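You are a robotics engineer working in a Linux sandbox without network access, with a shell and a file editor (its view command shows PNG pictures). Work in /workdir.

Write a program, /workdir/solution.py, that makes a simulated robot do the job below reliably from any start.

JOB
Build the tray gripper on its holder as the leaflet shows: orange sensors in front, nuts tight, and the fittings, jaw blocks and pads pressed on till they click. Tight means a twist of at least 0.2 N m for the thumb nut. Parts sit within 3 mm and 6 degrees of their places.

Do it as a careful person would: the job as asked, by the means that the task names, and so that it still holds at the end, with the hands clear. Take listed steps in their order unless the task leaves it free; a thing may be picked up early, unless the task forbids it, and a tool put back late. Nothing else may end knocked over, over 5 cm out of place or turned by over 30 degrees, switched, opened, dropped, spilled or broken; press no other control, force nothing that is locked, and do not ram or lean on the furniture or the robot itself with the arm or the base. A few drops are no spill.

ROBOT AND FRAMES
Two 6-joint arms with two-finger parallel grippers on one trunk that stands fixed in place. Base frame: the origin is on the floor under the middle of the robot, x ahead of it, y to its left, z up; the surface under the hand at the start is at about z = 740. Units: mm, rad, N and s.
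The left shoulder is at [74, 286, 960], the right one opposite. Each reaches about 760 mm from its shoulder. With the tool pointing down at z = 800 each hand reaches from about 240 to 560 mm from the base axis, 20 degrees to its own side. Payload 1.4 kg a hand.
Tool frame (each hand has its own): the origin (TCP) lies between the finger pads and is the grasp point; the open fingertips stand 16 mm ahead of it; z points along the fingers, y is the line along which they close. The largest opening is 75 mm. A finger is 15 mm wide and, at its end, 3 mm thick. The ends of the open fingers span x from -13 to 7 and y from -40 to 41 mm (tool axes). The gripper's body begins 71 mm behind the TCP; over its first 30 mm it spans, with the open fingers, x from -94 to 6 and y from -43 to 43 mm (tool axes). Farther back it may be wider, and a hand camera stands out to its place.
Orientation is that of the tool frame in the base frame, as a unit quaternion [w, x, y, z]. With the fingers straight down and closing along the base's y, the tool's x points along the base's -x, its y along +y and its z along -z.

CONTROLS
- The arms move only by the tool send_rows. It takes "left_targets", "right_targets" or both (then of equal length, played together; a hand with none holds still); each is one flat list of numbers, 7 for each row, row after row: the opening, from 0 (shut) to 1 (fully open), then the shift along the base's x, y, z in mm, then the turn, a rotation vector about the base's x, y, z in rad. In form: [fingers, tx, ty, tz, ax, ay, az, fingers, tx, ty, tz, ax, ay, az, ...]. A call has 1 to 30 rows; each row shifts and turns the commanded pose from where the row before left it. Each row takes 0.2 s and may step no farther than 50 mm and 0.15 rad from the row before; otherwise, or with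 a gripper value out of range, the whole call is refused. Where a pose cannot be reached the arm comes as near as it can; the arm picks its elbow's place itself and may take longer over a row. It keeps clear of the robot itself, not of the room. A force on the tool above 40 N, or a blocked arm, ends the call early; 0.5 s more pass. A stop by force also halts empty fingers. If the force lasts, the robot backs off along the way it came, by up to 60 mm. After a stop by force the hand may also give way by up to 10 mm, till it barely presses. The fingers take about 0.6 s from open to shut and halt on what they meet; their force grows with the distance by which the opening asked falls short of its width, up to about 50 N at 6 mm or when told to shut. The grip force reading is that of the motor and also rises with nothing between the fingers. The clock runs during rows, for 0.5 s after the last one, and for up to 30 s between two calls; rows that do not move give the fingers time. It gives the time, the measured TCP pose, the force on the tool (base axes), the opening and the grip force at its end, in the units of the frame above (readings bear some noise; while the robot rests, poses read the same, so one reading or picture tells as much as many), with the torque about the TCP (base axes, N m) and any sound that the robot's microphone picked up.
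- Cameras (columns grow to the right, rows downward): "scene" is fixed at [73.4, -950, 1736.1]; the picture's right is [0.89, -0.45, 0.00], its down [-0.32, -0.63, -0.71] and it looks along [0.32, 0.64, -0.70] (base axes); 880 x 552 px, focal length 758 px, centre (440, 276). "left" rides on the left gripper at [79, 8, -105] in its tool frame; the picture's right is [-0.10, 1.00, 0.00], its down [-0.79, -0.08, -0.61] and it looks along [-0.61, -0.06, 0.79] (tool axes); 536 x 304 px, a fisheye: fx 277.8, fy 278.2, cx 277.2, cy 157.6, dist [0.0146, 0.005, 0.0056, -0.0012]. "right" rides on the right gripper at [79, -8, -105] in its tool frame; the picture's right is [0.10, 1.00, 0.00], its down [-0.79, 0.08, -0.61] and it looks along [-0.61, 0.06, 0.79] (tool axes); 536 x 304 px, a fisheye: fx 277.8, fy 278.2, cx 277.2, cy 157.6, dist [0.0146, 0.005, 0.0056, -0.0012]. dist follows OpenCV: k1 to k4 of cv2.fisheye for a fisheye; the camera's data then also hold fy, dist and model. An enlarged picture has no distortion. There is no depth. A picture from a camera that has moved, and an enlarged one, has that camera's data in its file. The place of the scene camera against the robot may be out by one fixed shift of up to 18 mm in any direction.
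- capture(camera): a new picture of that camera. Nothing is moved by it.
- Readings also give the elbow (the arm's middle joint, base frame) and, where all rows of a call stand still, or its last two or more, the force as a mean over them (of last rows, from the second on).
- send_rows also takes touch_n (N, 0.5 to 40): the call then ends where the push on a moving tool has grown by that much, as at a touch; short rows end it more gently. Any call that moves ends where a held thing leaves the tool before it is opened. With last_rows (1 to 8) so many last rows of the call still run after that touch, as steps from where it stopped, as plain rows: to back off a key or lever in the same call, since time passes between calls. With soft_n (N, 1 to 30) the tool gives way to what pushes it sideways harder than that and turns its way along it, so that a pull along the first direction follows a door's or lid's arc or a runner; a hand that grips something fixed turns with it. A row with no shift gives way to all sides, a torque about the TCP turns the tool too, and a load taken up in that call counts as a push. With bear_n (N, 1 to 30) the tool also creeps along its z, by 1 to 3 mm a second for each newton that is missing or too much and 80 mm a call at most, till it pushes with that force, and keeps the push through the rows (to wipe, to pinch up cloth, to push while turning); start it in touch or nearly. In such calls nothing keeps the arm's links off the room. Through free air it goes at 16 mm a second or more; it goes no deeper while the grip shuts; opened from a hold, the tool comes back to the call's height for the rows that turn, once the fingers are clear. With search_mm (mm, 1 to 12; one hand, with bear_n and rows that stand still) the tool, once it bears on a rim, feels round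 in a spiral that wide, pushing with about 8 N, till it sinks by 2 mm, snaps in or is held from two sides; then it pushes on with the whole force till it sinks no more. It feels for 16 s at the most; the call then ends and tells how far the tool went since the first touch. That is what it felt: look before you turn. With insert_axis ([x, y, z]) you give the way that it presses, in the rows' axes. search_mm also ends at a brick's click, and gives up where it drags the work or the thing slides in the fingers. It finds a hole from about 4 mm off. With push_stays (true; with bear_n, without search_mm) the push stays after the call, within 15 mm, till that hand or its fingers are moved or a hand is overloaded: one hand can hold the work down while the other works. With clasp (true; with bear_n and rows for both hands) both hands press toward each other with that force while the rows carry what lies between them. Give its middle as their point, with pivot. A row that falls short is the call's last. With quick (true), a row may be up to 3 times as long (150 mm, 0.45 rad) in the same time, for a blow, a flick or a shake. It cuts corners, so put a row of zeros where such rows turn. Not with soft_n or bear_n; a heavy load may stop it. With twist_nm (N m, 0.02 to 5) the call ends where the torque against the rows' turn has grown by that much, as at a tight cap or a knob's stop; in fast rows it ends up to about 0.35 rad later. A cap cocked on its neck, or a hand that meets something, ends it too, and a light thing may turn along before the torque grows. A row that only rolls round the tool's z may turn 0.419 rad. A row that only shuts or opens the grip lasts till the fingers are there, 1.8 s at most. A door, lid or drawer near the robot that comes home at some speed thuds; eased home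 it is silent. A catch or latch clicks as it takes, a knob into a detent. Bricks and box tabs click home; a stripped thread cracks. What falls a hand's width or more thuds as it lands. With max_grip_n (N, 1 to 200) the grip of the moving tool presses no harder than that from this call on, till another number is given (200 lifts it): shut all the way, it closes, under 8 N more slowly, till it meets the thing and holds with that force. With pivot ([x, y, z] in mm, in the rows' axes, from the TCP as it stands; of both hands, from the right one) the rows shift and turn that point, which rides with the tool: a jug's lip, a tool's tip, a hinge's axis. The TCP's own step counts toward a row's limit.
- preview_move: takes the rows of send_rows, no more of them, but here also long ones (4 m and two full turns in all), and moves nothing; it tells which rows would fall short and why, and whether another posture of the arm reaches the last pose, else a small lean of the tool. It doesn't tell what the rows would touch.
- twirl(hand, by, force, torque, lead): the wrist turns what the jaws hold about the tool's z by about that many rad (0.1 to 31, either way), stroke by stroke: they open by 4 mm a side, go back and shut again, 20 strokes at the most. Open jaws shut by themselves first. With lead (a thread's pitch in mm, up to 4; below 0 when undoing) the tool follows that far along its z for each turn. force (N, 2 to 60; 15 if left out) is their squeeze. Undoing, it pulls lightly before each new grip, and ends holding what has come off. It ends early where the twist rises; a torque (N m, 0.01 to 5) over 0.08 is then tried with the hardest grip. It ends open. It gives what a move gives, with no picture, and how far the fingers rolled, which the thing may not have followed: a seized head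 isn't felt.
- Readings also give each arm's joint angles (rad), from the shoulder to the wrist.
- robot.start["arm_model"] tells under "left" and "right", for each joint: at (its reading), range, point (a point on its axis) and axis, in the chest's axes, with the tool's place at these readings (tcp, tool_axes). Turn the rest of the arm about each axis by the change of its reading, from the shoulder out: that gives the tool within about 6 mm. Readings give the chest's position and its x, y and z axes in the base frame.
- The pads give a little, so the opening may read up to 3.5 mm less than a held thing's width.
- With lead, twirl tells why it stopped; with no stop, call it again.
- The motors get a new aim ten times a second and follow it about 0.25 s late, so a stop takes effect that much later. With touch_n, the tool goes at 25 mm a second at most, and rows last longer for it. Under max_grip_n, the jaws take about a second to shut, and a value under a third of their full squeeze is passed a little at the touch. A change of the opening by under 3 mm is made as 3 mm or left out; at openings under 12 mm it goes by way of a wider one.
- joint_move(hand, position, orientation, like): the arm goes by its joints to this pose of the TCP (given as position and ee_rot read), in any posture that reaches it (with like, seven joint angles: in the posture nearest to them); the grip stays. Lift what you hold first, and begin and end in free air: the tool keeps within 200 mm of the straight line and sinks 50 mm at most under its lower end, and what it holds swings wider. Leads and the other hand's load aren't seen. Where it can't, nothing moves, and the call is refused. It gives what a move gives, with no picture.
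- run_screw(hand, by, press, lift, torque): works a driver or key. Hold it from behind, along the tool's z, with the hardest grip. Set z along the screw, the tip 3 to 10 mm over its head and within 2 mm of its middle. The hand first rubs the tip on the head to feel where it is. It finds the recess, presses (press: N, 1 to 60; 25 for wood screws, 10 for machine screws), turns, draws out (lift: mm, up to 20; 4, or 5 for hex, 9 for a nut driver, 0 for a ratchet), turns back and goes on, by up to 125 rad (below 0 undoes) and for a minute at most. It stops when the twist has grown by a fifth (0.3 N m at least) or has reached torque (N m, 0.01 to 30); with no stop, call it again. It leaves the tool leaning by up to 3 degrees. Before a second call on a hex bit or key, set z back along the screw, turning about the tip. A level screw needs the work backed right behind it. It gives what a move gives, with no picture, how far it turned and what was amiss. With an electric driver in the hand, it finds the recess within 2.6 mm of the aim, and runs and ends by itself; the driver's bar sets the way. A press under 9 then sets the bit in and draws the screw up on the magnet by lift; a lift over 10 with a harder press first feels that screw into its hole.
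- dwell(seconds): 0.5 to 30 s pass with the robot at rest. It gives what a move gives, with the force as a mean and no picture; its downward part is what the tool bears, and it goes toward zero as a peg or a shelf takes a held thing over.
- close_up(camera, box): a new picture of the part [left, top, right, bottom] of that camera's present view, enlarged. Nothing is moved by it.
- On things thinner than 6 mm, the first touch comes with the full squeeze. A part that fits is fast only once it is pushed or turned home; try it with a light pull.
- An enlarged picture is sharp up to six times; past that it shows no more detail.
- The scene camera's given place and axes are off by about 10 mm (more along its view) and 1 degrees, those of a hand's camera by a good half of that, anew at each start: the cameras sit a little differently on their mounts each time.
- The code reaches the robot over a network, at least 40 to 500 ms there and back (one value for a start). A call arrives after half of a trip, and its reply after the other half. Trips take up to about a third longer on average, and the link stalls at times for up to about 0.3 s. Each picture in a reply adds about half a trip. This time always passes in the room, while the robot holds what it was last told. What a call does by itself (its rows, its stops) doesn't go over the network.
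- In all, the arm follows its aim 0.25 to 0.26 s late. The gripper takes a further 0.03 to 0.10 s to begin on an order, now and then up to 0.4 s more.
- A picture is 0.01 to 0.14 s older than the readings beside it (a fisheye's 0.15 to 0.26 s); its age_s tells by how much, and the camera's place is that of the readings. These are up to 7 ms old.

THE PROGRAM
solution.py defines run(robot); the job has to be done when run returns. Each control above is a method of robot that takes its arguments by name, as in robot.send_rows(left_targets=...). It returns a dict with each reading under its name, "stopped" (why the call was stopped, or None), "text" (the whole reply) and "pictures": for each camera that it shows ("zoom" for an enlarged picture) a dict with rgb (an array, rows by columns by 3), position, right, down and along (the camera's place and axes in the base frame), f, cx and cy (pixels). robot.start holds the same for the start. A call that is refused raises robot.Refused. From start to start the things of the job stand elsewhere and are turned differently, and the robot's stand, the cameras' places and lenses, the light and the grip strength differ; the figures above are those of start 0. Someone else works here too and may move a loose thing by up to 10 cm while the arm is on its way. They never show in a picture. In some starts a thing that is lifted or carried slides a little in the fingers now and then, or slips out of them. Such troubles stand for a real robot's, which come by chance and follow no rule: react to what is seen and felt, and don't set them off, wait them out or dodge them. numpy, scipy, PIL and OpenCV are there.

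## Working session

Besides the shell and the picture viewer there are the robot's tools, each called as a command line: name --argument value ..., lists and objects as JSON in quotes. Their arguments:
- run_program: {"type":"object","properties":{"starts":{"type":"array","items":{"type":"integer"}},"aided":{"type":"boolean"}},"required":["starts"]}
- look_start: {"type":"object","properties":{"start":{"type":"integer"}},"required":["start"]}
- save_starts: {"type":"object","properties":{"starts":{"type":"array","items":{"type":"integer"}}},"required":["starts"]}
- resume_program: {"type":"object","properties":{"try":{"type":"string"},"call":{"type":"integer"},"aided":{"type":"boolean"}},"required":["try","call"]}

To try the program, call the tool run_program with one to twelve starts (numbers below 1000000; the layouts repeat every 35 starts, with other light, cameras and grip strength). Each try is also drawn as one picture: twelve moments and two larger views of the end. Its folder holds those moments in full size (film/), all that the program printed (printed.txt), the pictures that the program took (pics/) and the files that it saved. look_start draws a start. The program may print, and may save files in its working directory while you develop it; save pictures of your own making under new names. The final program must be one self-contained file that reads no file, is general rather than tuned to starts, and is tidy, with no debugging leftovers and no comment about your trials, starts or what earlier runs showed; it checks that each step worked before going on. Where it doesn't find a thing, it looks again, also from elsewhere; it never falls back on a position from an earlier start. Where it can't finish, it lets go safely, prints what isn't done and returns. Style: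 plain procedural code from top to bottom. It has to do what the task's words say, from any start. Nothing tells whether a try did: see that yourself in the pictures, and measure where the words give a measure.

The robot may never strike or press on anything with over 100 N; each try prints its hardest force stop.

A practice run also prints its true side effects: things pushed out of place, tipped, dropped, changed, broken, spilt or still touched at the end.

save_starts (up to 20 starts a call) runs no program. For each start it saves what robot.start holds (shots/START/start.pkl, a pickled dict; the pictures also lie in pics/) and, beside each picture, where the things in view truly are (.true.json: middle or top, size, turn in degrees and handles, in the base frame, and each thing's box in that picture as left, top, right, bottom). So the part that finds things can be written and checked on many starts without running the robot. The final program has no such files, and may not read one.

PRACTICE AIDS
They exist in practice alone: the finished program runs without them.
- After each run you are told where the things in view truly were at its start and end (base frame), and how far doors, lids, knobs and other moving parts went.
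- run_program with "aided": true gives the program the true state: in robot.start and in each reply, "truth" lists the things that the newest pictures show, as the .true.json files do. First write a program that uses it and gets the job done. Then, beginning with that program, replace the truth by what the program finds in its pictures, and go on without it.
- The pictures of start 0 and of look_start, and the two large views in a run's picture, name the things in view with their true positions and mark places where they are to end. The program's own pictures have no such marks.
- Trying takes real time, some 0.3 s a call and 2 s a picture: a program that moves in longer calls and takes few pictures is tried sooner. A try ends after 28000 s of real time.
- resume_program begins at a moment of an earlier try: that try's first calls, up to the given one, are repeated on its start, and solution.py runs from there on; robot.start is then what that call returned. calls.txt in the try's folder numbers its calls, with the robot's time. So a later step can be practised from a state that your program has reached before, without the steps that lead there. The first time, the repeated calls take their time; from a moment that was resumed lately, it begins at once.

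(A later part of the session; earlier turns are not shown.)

View /workdir/tmp/a.png

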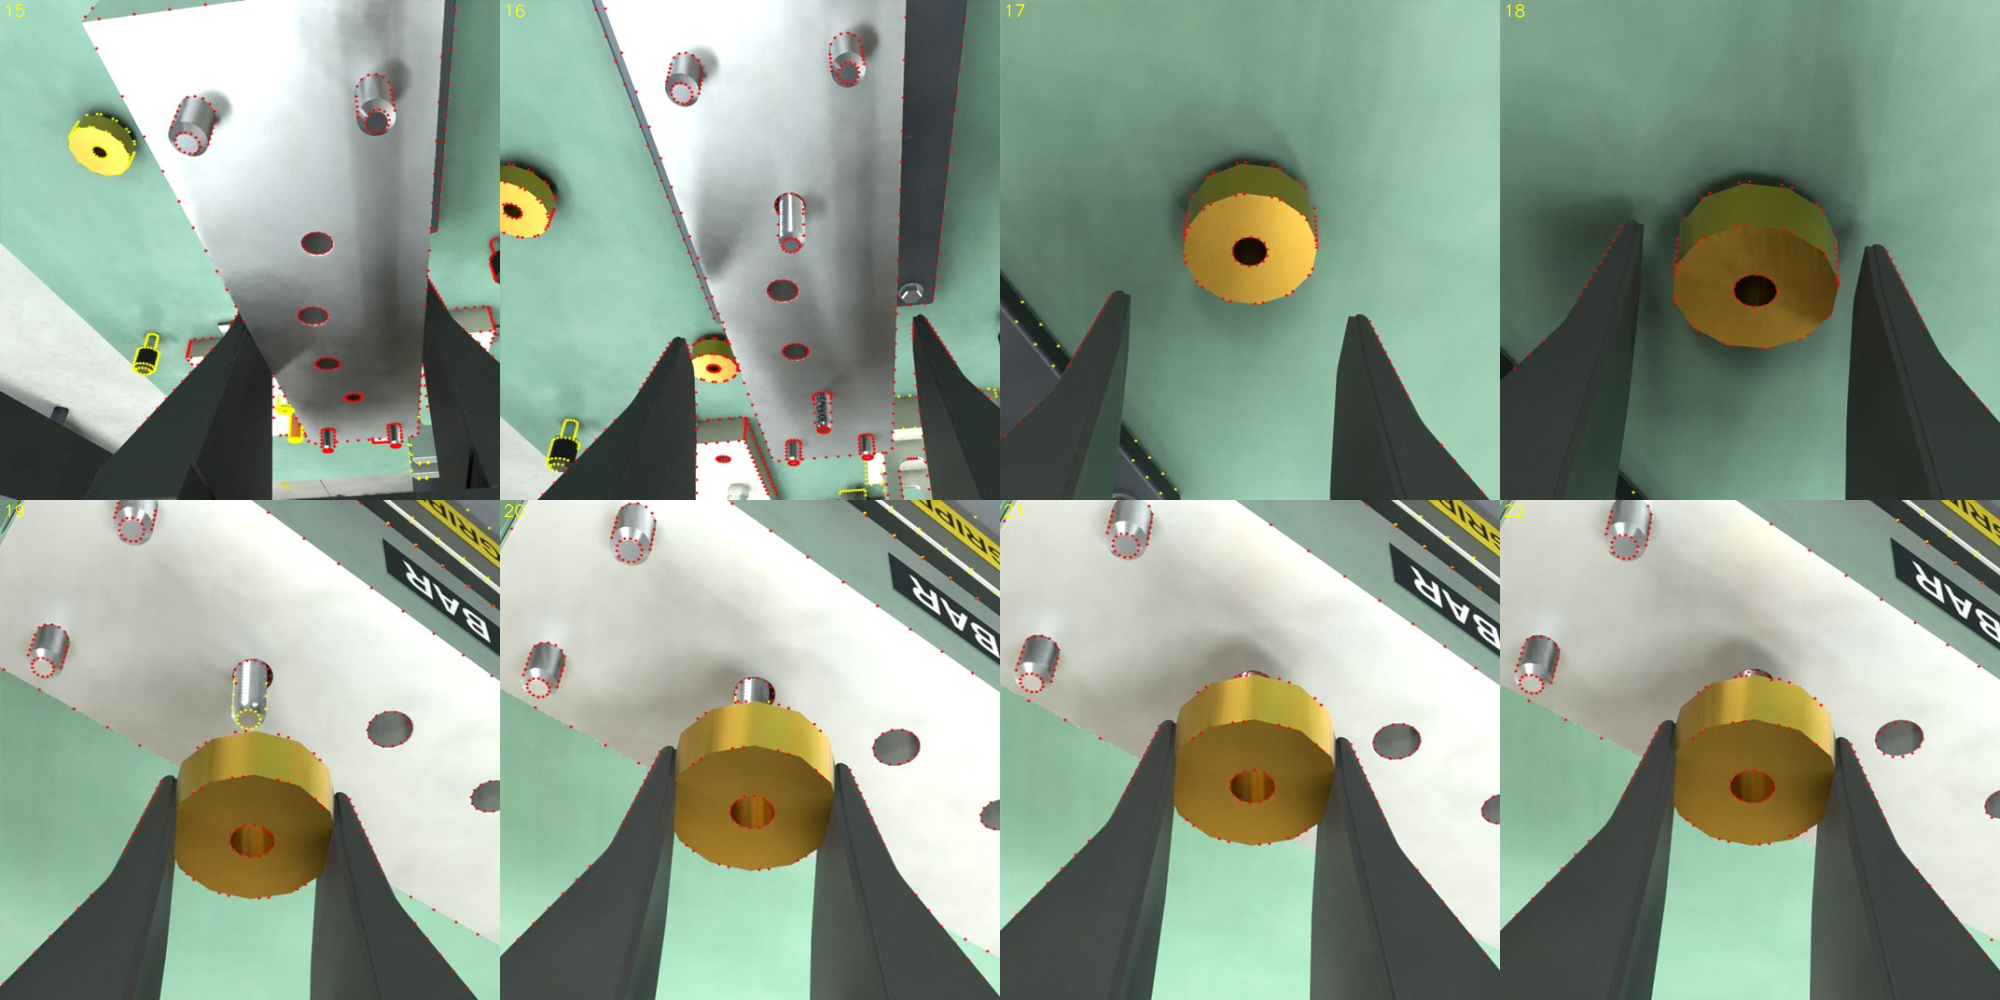

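```bash
cd /workdir && wc -l src/*.py && cat src/10_frames.py src/20_shapes.py src/25_parts.py
```

```text
   94 src/10_frames.py
  205 src/20_shapes.py
   97 src/25_parts.py
   56 src/30_arm.py
  141 src/40_filter.py
  436 src/50_vision.py
  264 src/60_plan.py
  173 src/70_motion.py
  176 src/80_work.py
   63 src/90_run.py
 1705 total
"""Builds the tray gripper on its holder, in the order of the leaflet.

The hand cameras find every thing by fitting its shape to the edges and colours of a picture.
One Kalman filter holds the places of all things and the errors of both arms and cameras.
A planner picks the arm and the grip for each part, and sets the part down to take it anew
where no single grip serves. Units are mm, rad, N and s; frames are 4 x 4 matrices.
"""
import cv2
import numpy as np
from scipy.spatial import ConvexHull
from scipy.spatial.transform import Rotation

TABLE = 740.0
HANDS = ("left", "right")
X, Y, Z = np.eye(3)
DEG = np.pi / 180

world = {}  # all that is known at present; filled by begin()


# ---------------------------------------------------------------------------------- frames

def length(v):
    return np.sqrt(np.sum(np.square(v), axis=-1))


def unit(v):
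    return v / (length(v)[..., None] + 1e-12)


def turn(v):
    """The rotation matrices of rotation vectors."""
    v = np.asarray(v, float)
    return cv2.Rodrigues(v)[0] if v.ndim == 1 else Rotation.from_rotvec(v).as_matrix()


def turn_vector(R):
    return Rotation.from_matrix(R).as_rotvec()


def frame(R=np.eye(3), p=(0, 0, 0)):
    R, p = np.asarray(R, float), np.asarray(p, float)
    T = np.zeros(np.broadcast_shapes(R.shape[:-2], p.shape[:-1]) + (4, 4))
    T[..., :3, :3], T[..., :3, 3], T[..., 3, 3] = R, p, 1
    return T


def shift(p):
    return frame(p=p)


def about(axis, angle):
    return frame(turn(np.multiply.outer(angle, axis)))


def inverse(T):
    R = np.swapaxes(T[..., :3, :3], -1, -2)
    return frame(R, -(R @ T[..., :3, 3:])[..., 0])


def apply(T, points):
    points = np.asarray(points, float)
    origin = T[..., :3, 3] if points.ndim == 1 else T[..., None, :3, 3]
    return points @ np.swapaxes(T[..., :3, :3], -1, -2) + origin


def twist(x):
    """The frame of a small shift and turn, given as six numbers."""
    return frame(turn(x[..., 3:]), x[..., :3])


def untwist(T):
    return np.concatenate([T[..., :3, 3], turn_vector(T[..., :3, :3])], axis=-1)


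def adjoint(T):
    """Carries twists from the frame T to the frame that T is given in."""
    R, A = T[:3, :3], np.zeros((6, 6))
    A[:3, :3], A[3:, 3:], A[:3, 3:] = R, R, np.cross(T[:3, 3], R.T).T
    return A


def spread(point, along, around):
    """The covariance of a frame that may shift, and turn (in degrees) about one of its points."""
    A = adjoint(shift(point))
    sigma = np.r_[np.broadcast_to(along, 3), np.broadcast_to(around, 3) * DEG]
    return A @ np.diag(sigma ** 2) @ A.T


def square_frame(R, p):
    u, _, vt = np.linalg.svd(R)
    return frame(u @ vt, p)


# ---------------------------------------------------------------------------------- shapes
# A piece of a shape has convex solids (corner points), edges (point, direction and the normals
# of the two faces), rods (foot, top and radius; their outline depends on the view) and patches
# (point, normal and colour). Bare metal mirrors the table, so it has a colour only on top.

GREEN, GREY, DARK, LIGHT, BLUE, YELLOW, ORANGE, RED, METAL, PLAIN = range(10)


def solid(corners):
    return {"solids": [np.array(corners, float)]}


def edge(a, b, normal, other=None):
    a, b = np.array(a, float), np.array(b, float)
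    count = int(max(2, min(length(b - a) / 1.5, 10), length(b - a) / 7))
    faces = [*unit(b - a), *normal, *(normal if other is None else other)]
    return {"edges": [[*(a + (b - a) * (i + .5) / count), *faces] for i in range(count)]}


def ring(centre, radius, normal=Z, colour=None, rim=False):
    """A circle on a face: a hole, a disc, or with rim the end of a rod."""
    u = unit(np.cross(normal, Y if abs(normal[0]) > .9 else X))
    angles = (np.arange(20 if radius > 6 else 14) + .5) * 2 * np.pi / (20 if radius > 6 else 14)
    outs = np.outer(np.cos(angles), u) + np.outer(np.sin(angles), np.cross(normal, u))
    edges = [[*(centre + radius * o), *np.cross(normal, o), *normal, *(o if rim else normal)] for o in outs]
    patches = [[*(centre + .45 * radius * o), *normal, colour] for o in outs[::4] if colour is not None]
    return {"edges": edges, "patches": patches, "discs": [[*centre, radius]] if not rim else []}


def box(low, high, colour=PLAIN, edges=True):
    ends, piece = np.array([low, high], float), {"edges": [], "patches": []}
    size = ends[1] - ends[0]
    gap = max(3, np.sqrt(size @ np.roll(size, 1) / 70))
    for a in range(3):
        b, c = (a + 1) % 3, (a + 2) % 3
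        grid = [ends[0, k] + size[k] * (np.arange(n) + .5) / n for k in (b, c) for n in [max(1, round(size[k] / gap))]]
        for i in (0, 1):
            normal = np.eye(3)[a] * (2 * i - 1)
            piece["patches"] += [[*np.roll([ends[i, a], u, v], a), *normal, colour] for u in grid[0] for v in grid[1]]
            for j in (0, 1) if edges else ():
                p, q = (np.roll([ends[i, a], ends[j, b], ends[k, c]], a) for k in (0, 1))
                piece["edges"] += edge(p, q, normal, np.eye(3)[b] * (2 * j - 1))["edges"]
    return {**piece, **solid([[x, y, z] for x in ends[:, 0] for y in ends[:, 1] for z in ends[:, 2]])}


def rod(foot, radius, height, colour, rims=(0, 1), sides=16):
    """An upright cylinder; with six sides a hexagon, which shows no outline."""
    foot = np.array(foot, float)
    outs = about(Z, np.arange(sides) * 2 * np.pi / sides)[:, :3, 0]
    levels = max(1, round(height / 4))
    piece = solid([foot + radius * o + h * Z for o in outs for h in (0, height)])
    piece["patches"] = [[*(foot + radius * o + (i + .5) / levels * height * Z), *o, colour]
                        for o in outs[::2 if sides > 12 else 1] for i in range(levels)]
    piece["edges"] = [e for i in rims for e in ring(foot + i * height * Z, radius, (2 * i - 1) * Z, rim=True)["edges"]]
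    piece["rods"] = [[*foot, *(foot + height * Z), radius]] if sides > 6 and height > 2 else []
    return piece


def face(centre, inner, outer, normal, colour):
    """Colour patches on a flat ring."""
    outs = about(Z, np.arange(8) * np.pi / 4)[:, :3, 0]
    return {"patches": [[*(centre + (inner + (outer - inner) * k) * o), *normal, colour] for o in outs for k in (.3, .7)]}


def moved(piece, T):
    R, out = T[:3, :3], {"solids": [apply(T, corners) for corners in piece.get("solids", [])]}
    for key, places, directions in (("edges", [0], [3, 6, 9]), ("patches", [0], [3]), ("rods", [0, 3], []), ("discs", [0], [])):
        rows = np.array(piece.get(key, []), float)
        for i in places + directions if len(rows) else []:
            rows[:, i:i + 3] = rows[:, i:i + 3] @ R.T + (T[:3, 3] if i in places else 0)
        out[key] = list(rows)
    return out


def planes_of(corners):
    planes = ConvexHull(corners).equations
    return planes[np.unique(planes.round(3) + 0., axis=0, return_index=True)[1]]


def shape(*pieces):
    """Joins pieces to one shape, ready for use."""
    out = {"solids": [s for piece in pieces for s in piece.get("solids", [])]}
    for key, width in (("edges", 12), ("patches", 7), ("rods", 7), ("discs", 4)):
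        out[key] = np.array([row for piece in pieces for row in piece.get(key, [])], float).reshape(-1, width)
    out["planes"] = [planes_of(corners) for corners in out["solids"]]
    points, keep = out["patches"][:, :3], np.ones(len(out["patches"]), bool)
    for disc in out["discs"]:
        distance = length(points - disc[:3])
        keep &= (distance > disc[3] + .5) | np.isclose(distance, .45 * disc[3])
    for planes in out["planes"]:
        keep &= depth_outside(planes, points + .5 * out["patches"][:, 3:6]) > 0
    out["patches"] = out["patches"][keep]
    out["corners"], out["boxes"] = np.vstack(out["solids"]), [(c.min(0), c.max(0)) for c in out["solids"]]
    out["low"], out["high"] = out["corners"].min(0), out["corners"].max(0)
    out["middle"], out["radius"] = (out["low"] + out["high"]) / 2, length(out["high"] - out["low"]) / 2
    return out


def depth_outside(planes, points):
    return (points @ planes[:, :3].T + planes[:, 3]).max(-1)


def both(make):
    return [piece for side in (-1, 1) for piece in make(side)]


def tabs(axis, reach):
    """The two low tabs by which a fixture is screwed to the table."""
    ends = np.array([[reach, -13, 0], [reach + 23, 13, 6]])[:, [axis, 1 - axis, 2]]
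    return [moved(box(*ends, edges=False), about(Z, angle)) for angle in (0, np.pi)]


def plate_shape():
    outline = [(-30, 0), (30, 0), (32, 2), (32, 108), (30, 110), (-30, 110), (-32, 108), (-32, 2)]
    pieces = [solid([(x, y, z) for x, z in outline for y in (-2, 2)]),
              {"patches": box((-30, -2, 0), (30, 2, 110), METAL)["patches"]}]
    for side in (-1, 1):
        y, normal = 2 * side, side * Y
        for (a, b), (c, d), other in zip(outline[::2], outline[1::2], (-Z, X, Z, -X)):
            pieces.append(edge((a, y, b), (c, y, d), normal, other))
        for s in (-1, 1):
            pieces += [edge((s * x, y, 38), (s * x, y, 79), normal) for x in (4.95, 23.2)]
            pieces += [edge((s * 10.5, y, z), (s * 17.5, y, z), normal) for z in (32.1, 84.3)]
    return shape(*pieces)


def nut_shape():
    corners = about(Z, (np.arange(12) + .5) * np.pi / 6)[:, :3, 0] * 13
    pieces = [solid([c + z * Z for c in corners for z in (4, 15)]), rod((0, 0, 0), 8, 4, YELLOW, ()),
              ring(15 * Z, 3.4, Z, DARK), ring(0 * Z, 3.4, -Z, DARK), ring(0 * Z, 8, -Z),
              face(15 * Z, 4, 12.5, Z, YELLOW), face(4 * Z, 8, 12.5, -Z, YELLOW),
              {"rods": [[0, 0, 4, 0, 0, 15, 12.85]]}]
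    for a, b in zip(corners, np.roll(corners, 1, axis=0)):
        out = unit(a + b)
        for z, normal in ((4, -Z), (15, Z)):
            pieces.append({"edges": edge(a + z * Z, b + z * Z, normal, out)["edges"][::3]})
        pieces.append({"patches": [[*((a + b) / 2 + 9.5 * Z), *out, YELLOW]]})
    return shape(*pieces)


SHAPES = {
    "holder": shape(
        box((-54.6, -79.7, .6), (54.6, 79.7, 7.4), GREY), box((-27, -55, 7.4), (27, 55, 40), METAL),
        {"patches": [[-27, y, z, -1, 0, 0, YELLOW] for y in range(-36, 37, 6) for z in (18, 30)]},
        *both(lambda s: [rod((0, 42 * s, 40), 2.9, 54.3, PLAIN, (0,)), ring(np.r_[0, 42 * s, 95.5], 2),
                         ring(np.r_[15, 13 * s, 40], 4.3, Z, DARK)])),
    "rack": shape(box((-44, -96, 0), (44, 96, 18), LIGHT), *tabs(1, 96),
                  *both(lambda s: [ring(np.r_[24 * s, y, 18], 4.4) for y in (-72, -24, 24, 72)])),
    "stand": shape(box((-43, -41, 0), (43, 41, 24), LIGHT), *tabs(0, 43)),
    "block": shape(box((-11, -30, 0), (11, 30, 34), LIGHT), *tabs(0, 11)),
    "leaflet": shape(
        solid([(x, y, z) for y in (-210, 210) for x, z in ((0, 0), (0, 5), (149, 262), (260, 0))]),
        edge((0, -210, 5), (0, 210, 5), (-.87, 0, .5)),
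        *both(lambda s: [edge((0, 210 * s, 5), (58, 210 * s, 105), (-.87, 0, .5))]),
        {"patches": [[.577 * z - 4, y, z, -.87, 0, .5, LIGHT] for y in range(-195, 196, 26) for z in (11, 40)]
         + [[-10, y, 0, *Z, GREEN] for y in range(-195, 196, 18)]
         + [[x, y, 0, *Z, GREEN] for y in (-224, 224) for x in range(0, 30, 6)]}),
    "dowel": shape(rod((0, 0, 1.35), 4, 27.9, METAL), rod((0, 0, 0), 2.7, 30.6, PLAIN, (), 6),
                   ring(30.6 * Z, 2.7, Z, METAL), ring(0 * Z, 2.7, -Z, METAL)),
    "adapter": shape(box((-26, -55, 0), (26, 55, 10), DARK),
                     *both(lambda s: [ring(np.r_[x, y * s, z], r, normal) for x, y, r in ((0, 42, 3.44), (15, 13, 4.3))
                                      for z, normal in ((10, Z), (0, -Z))])),
    "head": shape(box((-26, -90, 0), (26, 90, 32), METAL),
                  *both(lambda s: [ring(np.r_[0, 42 * s, 32], 3.35, Z, DARK), ring(np.r_[-6, 14 * s, 32], 4.12),
                                   ring(np.r_[0, 42 * s, 0], 3.35, -Z, DARK), ring(np.r_[15, 13 * s, 0], 4.3, -Z)]),
                  *both(lambda s: both(lambda t: [rod((15 * t, 75 * s, 32), 2.9, 8, PLAIN, (0,), 8),
                                                  ring(np.r_[15 * t, 75 * s, 41], 1.85)]))),
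    "nut": nut_shape(),
    "fitting": shape(rod((0, 0, 0), 4, 12, METAL, (0,)), rod((0, 0, 12), 8.5, 9, PLAIN, (), 6),
                     rod((0, 0, 21), 6.9, 10.2, METAL, ()), rod((0, 0, 31.2), 7.45, 2.6, BLUE),
                     ring(34.3 * Z, 3.9, Z, DARK), face(34.3 * Z, 4.2, 7, Z, BLUE)),
    "jaw": shape(box((-58, -12, 0), (58, 12, 32), BLUE),
                 *both(lambda s: [ring(np.r_[47 * s, 0, 32], 4.35), ring(np.r_[0, 12 * s, 22], 2.75, s * Y),
                                  ring(np.r_[15 * s, 0, 0], 3.2, -Z),
                                  edge((-32.6, 2.53 * s, 32), (32.6, 2.53 * s, 32), Z),
                                  edge((32.6 * s, -2.5, 32), (32.6 * s, 2.5, 32), Z)])),
    "buffer": shape(rod((0, 0, 0), 4, 14, METAL, (0,)), rod((0, 0, 14), 8, 1.4, PLAIN, ()),
                    rod((0, 0, 15.4), 8, 14.7, DARK), rod((0, 0, 30.1), 5.8, 2.9, DARK, (1,), 6),
                    face(33 * Z, 0, 5.8, Z, DARK)),
    "sensor": shape(rod((0, 0, 0), 4, 13, METAL, (0,)), rod((0, 0, 13), 8.1, 4, PLAIN, (), 6),
                    rod((0, 0, 17), 6.2, 29.2, ORANGE), ring(47.4 * Z, 3.8, Z, DARK)),
    "plate": plate_shape(),
    "pin": shape(rod((0, 0, 1), 2.5, 24, METAL, (0,)), rod((0, 0, 0), 1.6, 1, PLAIN, (), 6),
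                 rod((0, 0, 25), 7, 14.4, RED, (0,)), rod((0, 0, 39.4), 5.5, 1.6, RED, (1,), 6),
                 face(41 * Z, 0, 5.5, Z, RED), face(25 * Z, 3, 7, -Z, RED)),
    "pad": shape(box((-37, -8, 0), (37, 8, 18.8), LIGHT), *both(lambda s: [edge((-32, 2.3 * s, 0), (32, 2.3 * s, 0), -Z)])),
}
SHELF = shape(box((-120, -430, 700), (178, 430, 865)))

# A finger, level by level: z, the x of its back edge and its thickness. Its front is at x = 6.
FINGER = np.array([(16, -6, 2.4), (13, -10, 2.8), (-15, -32, 8.6), (-36, -57, 17), (-48, -97, 21.5), (-64, -97, 23.5)])


def hand_shape(gap):
    """The gripper in the tool frame, with the finger edges that its own camera sees."""
    pieces = [box((-98, -46, -88), (7, 46, -63), edges=False), rod((-44, 0, -200), 32, 112, PLAIN, ())]
    for side in (-1, 1):
        corners = np.array([[[x, side * (gap / 2 + y), z] for x in (back, 6) for y in (0, thick)] for z, back, thick in FINGER])
        pieces += [solid(corners[i:j].reshape(-1, 3)) for i, j in ((0, 3), (2, 4), (3, 6))]
        lines = [((6, 2.74, 13), (6, 6.3, -8)), ((6, 8.6, -16), (6, 20.5, -45))]
        lines += [((-3, 0, 16), (3, 0, 16)), ((-10, 0, 13), (-31, 0, -15))] if gap > 40 else []
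        pieces += [edge(*((x, side * (gap / 2 + y), z) for x, y, z in line), (.7, 0, -.7)) for line in lines]
    return shape(*pieces)


# ---------------------------------------------------------------------------------- parts
# Every part goes in along its own -z. Per kind: how it can rest on the table, the colour that
# gives it away, its mass in kg, how many equal sides it has about z, how far it slides home,
# and where it is pinched: (point, closing axis, width, half sizes of the pinched face, cost).

def tipped(*degrees):
    return [about(Y, angle * DEG) for angle in degrees]


def rolled(*degrees):
    return [about(X, angle * DEG) for angle in degrees]


def level_pin(centre, side):
    """The frame of a lock pin whose knob starts at centre and points to that side."""
    return shift(centre) @ about(X, -side * np.pi / 2) @ shift(-25 * Z)


ROUND = 24
KINDS = {
    "holder": dict(rests=tipped(0), colour=YELLOW),
    "rack": dict(rests=tipped(0), colour=ORANGE),
    "block": dict(rests=tipped(0), colour=RED),
    "leaflet": dict(rests=tipped(0), colour=LIGHT),
    "stand": dict(rests=tipped(0), colour=LIGHT),
    "head": dict(rests=tipped(0, 90, -90, 180) + rolled(90), colour=LIGHT, mass=.7, sides=1, travel=45.5,
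                 pinches=[((0, y, 20), X, 52, (0, 40, 11), abs(y) / 12) for y in (0, -45, 45)]
                 + [((0, y, 16), Z, 32, (24, 14, 0), 3) for y in (-52, 52)]),
    "adapter": dict(rests=tipped(0), colour=DARK, mass=.15, sides=1, travel=55.5,
                    pinches=[((0, y, 6), X, 52, (0, 25, 4), abs(y) / 20) for y in (0, -30, 30)]),
    "jaw": dict(rests=rolled(0, 90) + tipped(90), colour=BLUE, mass=.15, sides=2, travel=9,
                pinches=[((x, 0, z), Y, 24, (14, 0, 12), abs(x) / 15) for x, z in ((0, 20), (-44, 16), (44, 16))]
                + [((x, 0, 16), Z, 32, (12, 11, 0), 1 + abs(x) / 15) for x in (0, -46, 46)]),
    "nut": dict(rests=tipped(0, 180, 90), colour=YELLOW, mass=.03, sides=12, travel=13.5,
                pinches=[((0, 0, 10), Y, 25.1, (3, 0, 5), 0)]),
    "pad": dict(rests=rolled(0, 90) + tipped(90), colour=LIGHT, mass=.02, sides=2, travel=10,
                pinches=[((x, 0, 11), Y, 16, (12, 0, 7), abs(x) / 10) for x in (0, -24, 24)]
                + [((x, 0, 9.4), Z, 18.8, (12, 7, 0), 2) for x in (0, -24, 24)]),
    "buffer": dict(rests=tipped(0, 90, 75, 180), colour=DARK, mass=.01, sides=ROUND, travel=14,
                   pinches=[((0, 0, 22.5), Y, 16, (0, 0, 7), 0)]),
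    "sensor": dict(rests=tipped(92, 76, 0, 180), colour=ORANGE, mass=.02, sides=ROUND, travel=13,
                   pinches=[((0, 0, z), Y, 12.4, (0, 0, 9), (z - 29) / 30) for z in (29, 37)]),
    "fitting": dict(rests=tipped(90, 75, 0, 180), colour=BLUE, mass=.02, sides=ROUND, travel=12,
                    pinches=[((0, 0, 28), Y, 14.9, (0, 0, 5.5), 0)]),
    "pin": dict(rests=tipped(90, 80, 180), colour=RED, mass=.01, sides=ROUND, travel=25,
                pinches=[((0, 0, 33), Y, 14, (0, 0, 6.5), 0)]),
    "plate": dict(rests=rolled(90), colour=LIGHT, mass=.07, sides=2, travel=20,
                  pinches=[((x, 0, 97), Y, 4, (14, 0, 11), abs(x) / 20) for x in (0, -18, 18)]
                  + [((0, 0, z), X, 64, (0, 2, 20), 2) for z in (60, 88)]),
    "dowel": dict(rests=tipped(0, 90), colour=GREY, mass=.01, sides=ROUND, travel=12,
                  pinches=[((0, 0, 24), Y, 8, (0, 0, 5.5), 0)]),
}

# How a part may be set down on its way, and what the risk of that costs.
for _kind, _ways in {"head": ((0, 0), (1, 3), (2, 3), (4, 6)), "adapter": ((0, 0),), "jaw": ((0, 0), (1, 0), (2, 3)),
                     "nut": ((0, 0), (2, 6)), "pad": ((0, 0), (1, 0), (2, 5)), "buffer": ((0, 1), (1, 4)),
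                     "sensor": ((0, 3),), "fitting": ((0, 3),), "pin": ((1, 3),), "plate": ((0, 6),),
                     "dowel": ((0, 1), (1, 6))}.items():
    KINDS[_kind]["layovers"] = [(KINDS[_kind]["rests"][i], price) for i, price in _ways]

# What the fixtures hold at first, in their own frames.
KIT = {
    "rack": [(kind, shift((x, y, z))) for kind, y, z in (("sensor", -24, 5), ("fitting", 24, 6)) for x in (-24, 24)],
    "stand": [("plate", shift((0, y, 4))) for y in (-22, 22)],
    "block": [("pin", level_pin((0, 30.8 * side, 23.7), side)) for side in (-1, 1)],
}
FIXTURES = ("holder", "rack", "block", "leaflet", "stand")
FILLED = {kind: shape(SHAPES[kind], *(moved(SHAPES[part], T) for part, T in KIT[kind])) for kind in KIT}

# The leaflet's steps: each part with its seat in the holder's frame (x to the back, y to the left),
# and the kind of thing that it sits on.
STEPS = (
    [("dowel", shift((15, y, 28)), "holder") for y in (-13, 13)]
    + [("adapter", shift((0, 0, 40)), "holder"), ("head", shift((0, 0, 50)), "holder")]
    + [("nut", shift((0, y, 82)), "holder") for y in (-42, 42)]
    + [("fitting", shift((-6, y, 70)), "head") for y in (-14, 14)]
    + [("jaw", shift((0, y, 82)), "head") for y in (-75, 75)]
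    + [("buffer", shift((47, y, 100)), "jaw") for y in (-75, 75)]
    + [("sensor", shift((-47, y, 101)), "jaw") for y in (-75, 75)]
    + [("plate", shift((0, y, 94)), "jaw") for y in (-75, 75)]
    + [("pin", level_pin((0, 87 * side, 104), side), "jaw") for side in (-1, 1)]
    + [("pad", shift((0, y, 194)), "plate") for y in (-75, 75)])

CLICKING = ("fitting", "jaw", "pad")

# Half turns after which a part looks much the same.
FLIPS = {"head": (Z,), "adapter": (X, Y, Z), "jaw": (X,), "pad": (X,), "plate": (X,)}


def resting(kind, R, x=0., y=0.):
    """The frame of a thing that lies on the table, turned by R, with its middle over x, y."""
    body = SHAPES[kind]
    middle = R[:3, :3] @ (body["middle"] * (kind not in FIXTURES))
    lowest = 0 if kind in FIXTURES else (body["corners"] @ R[2, :3]).min()
    return frame(R[:3, :3], (x - middle[0], y - middle[1], TABLE - lowest))
```

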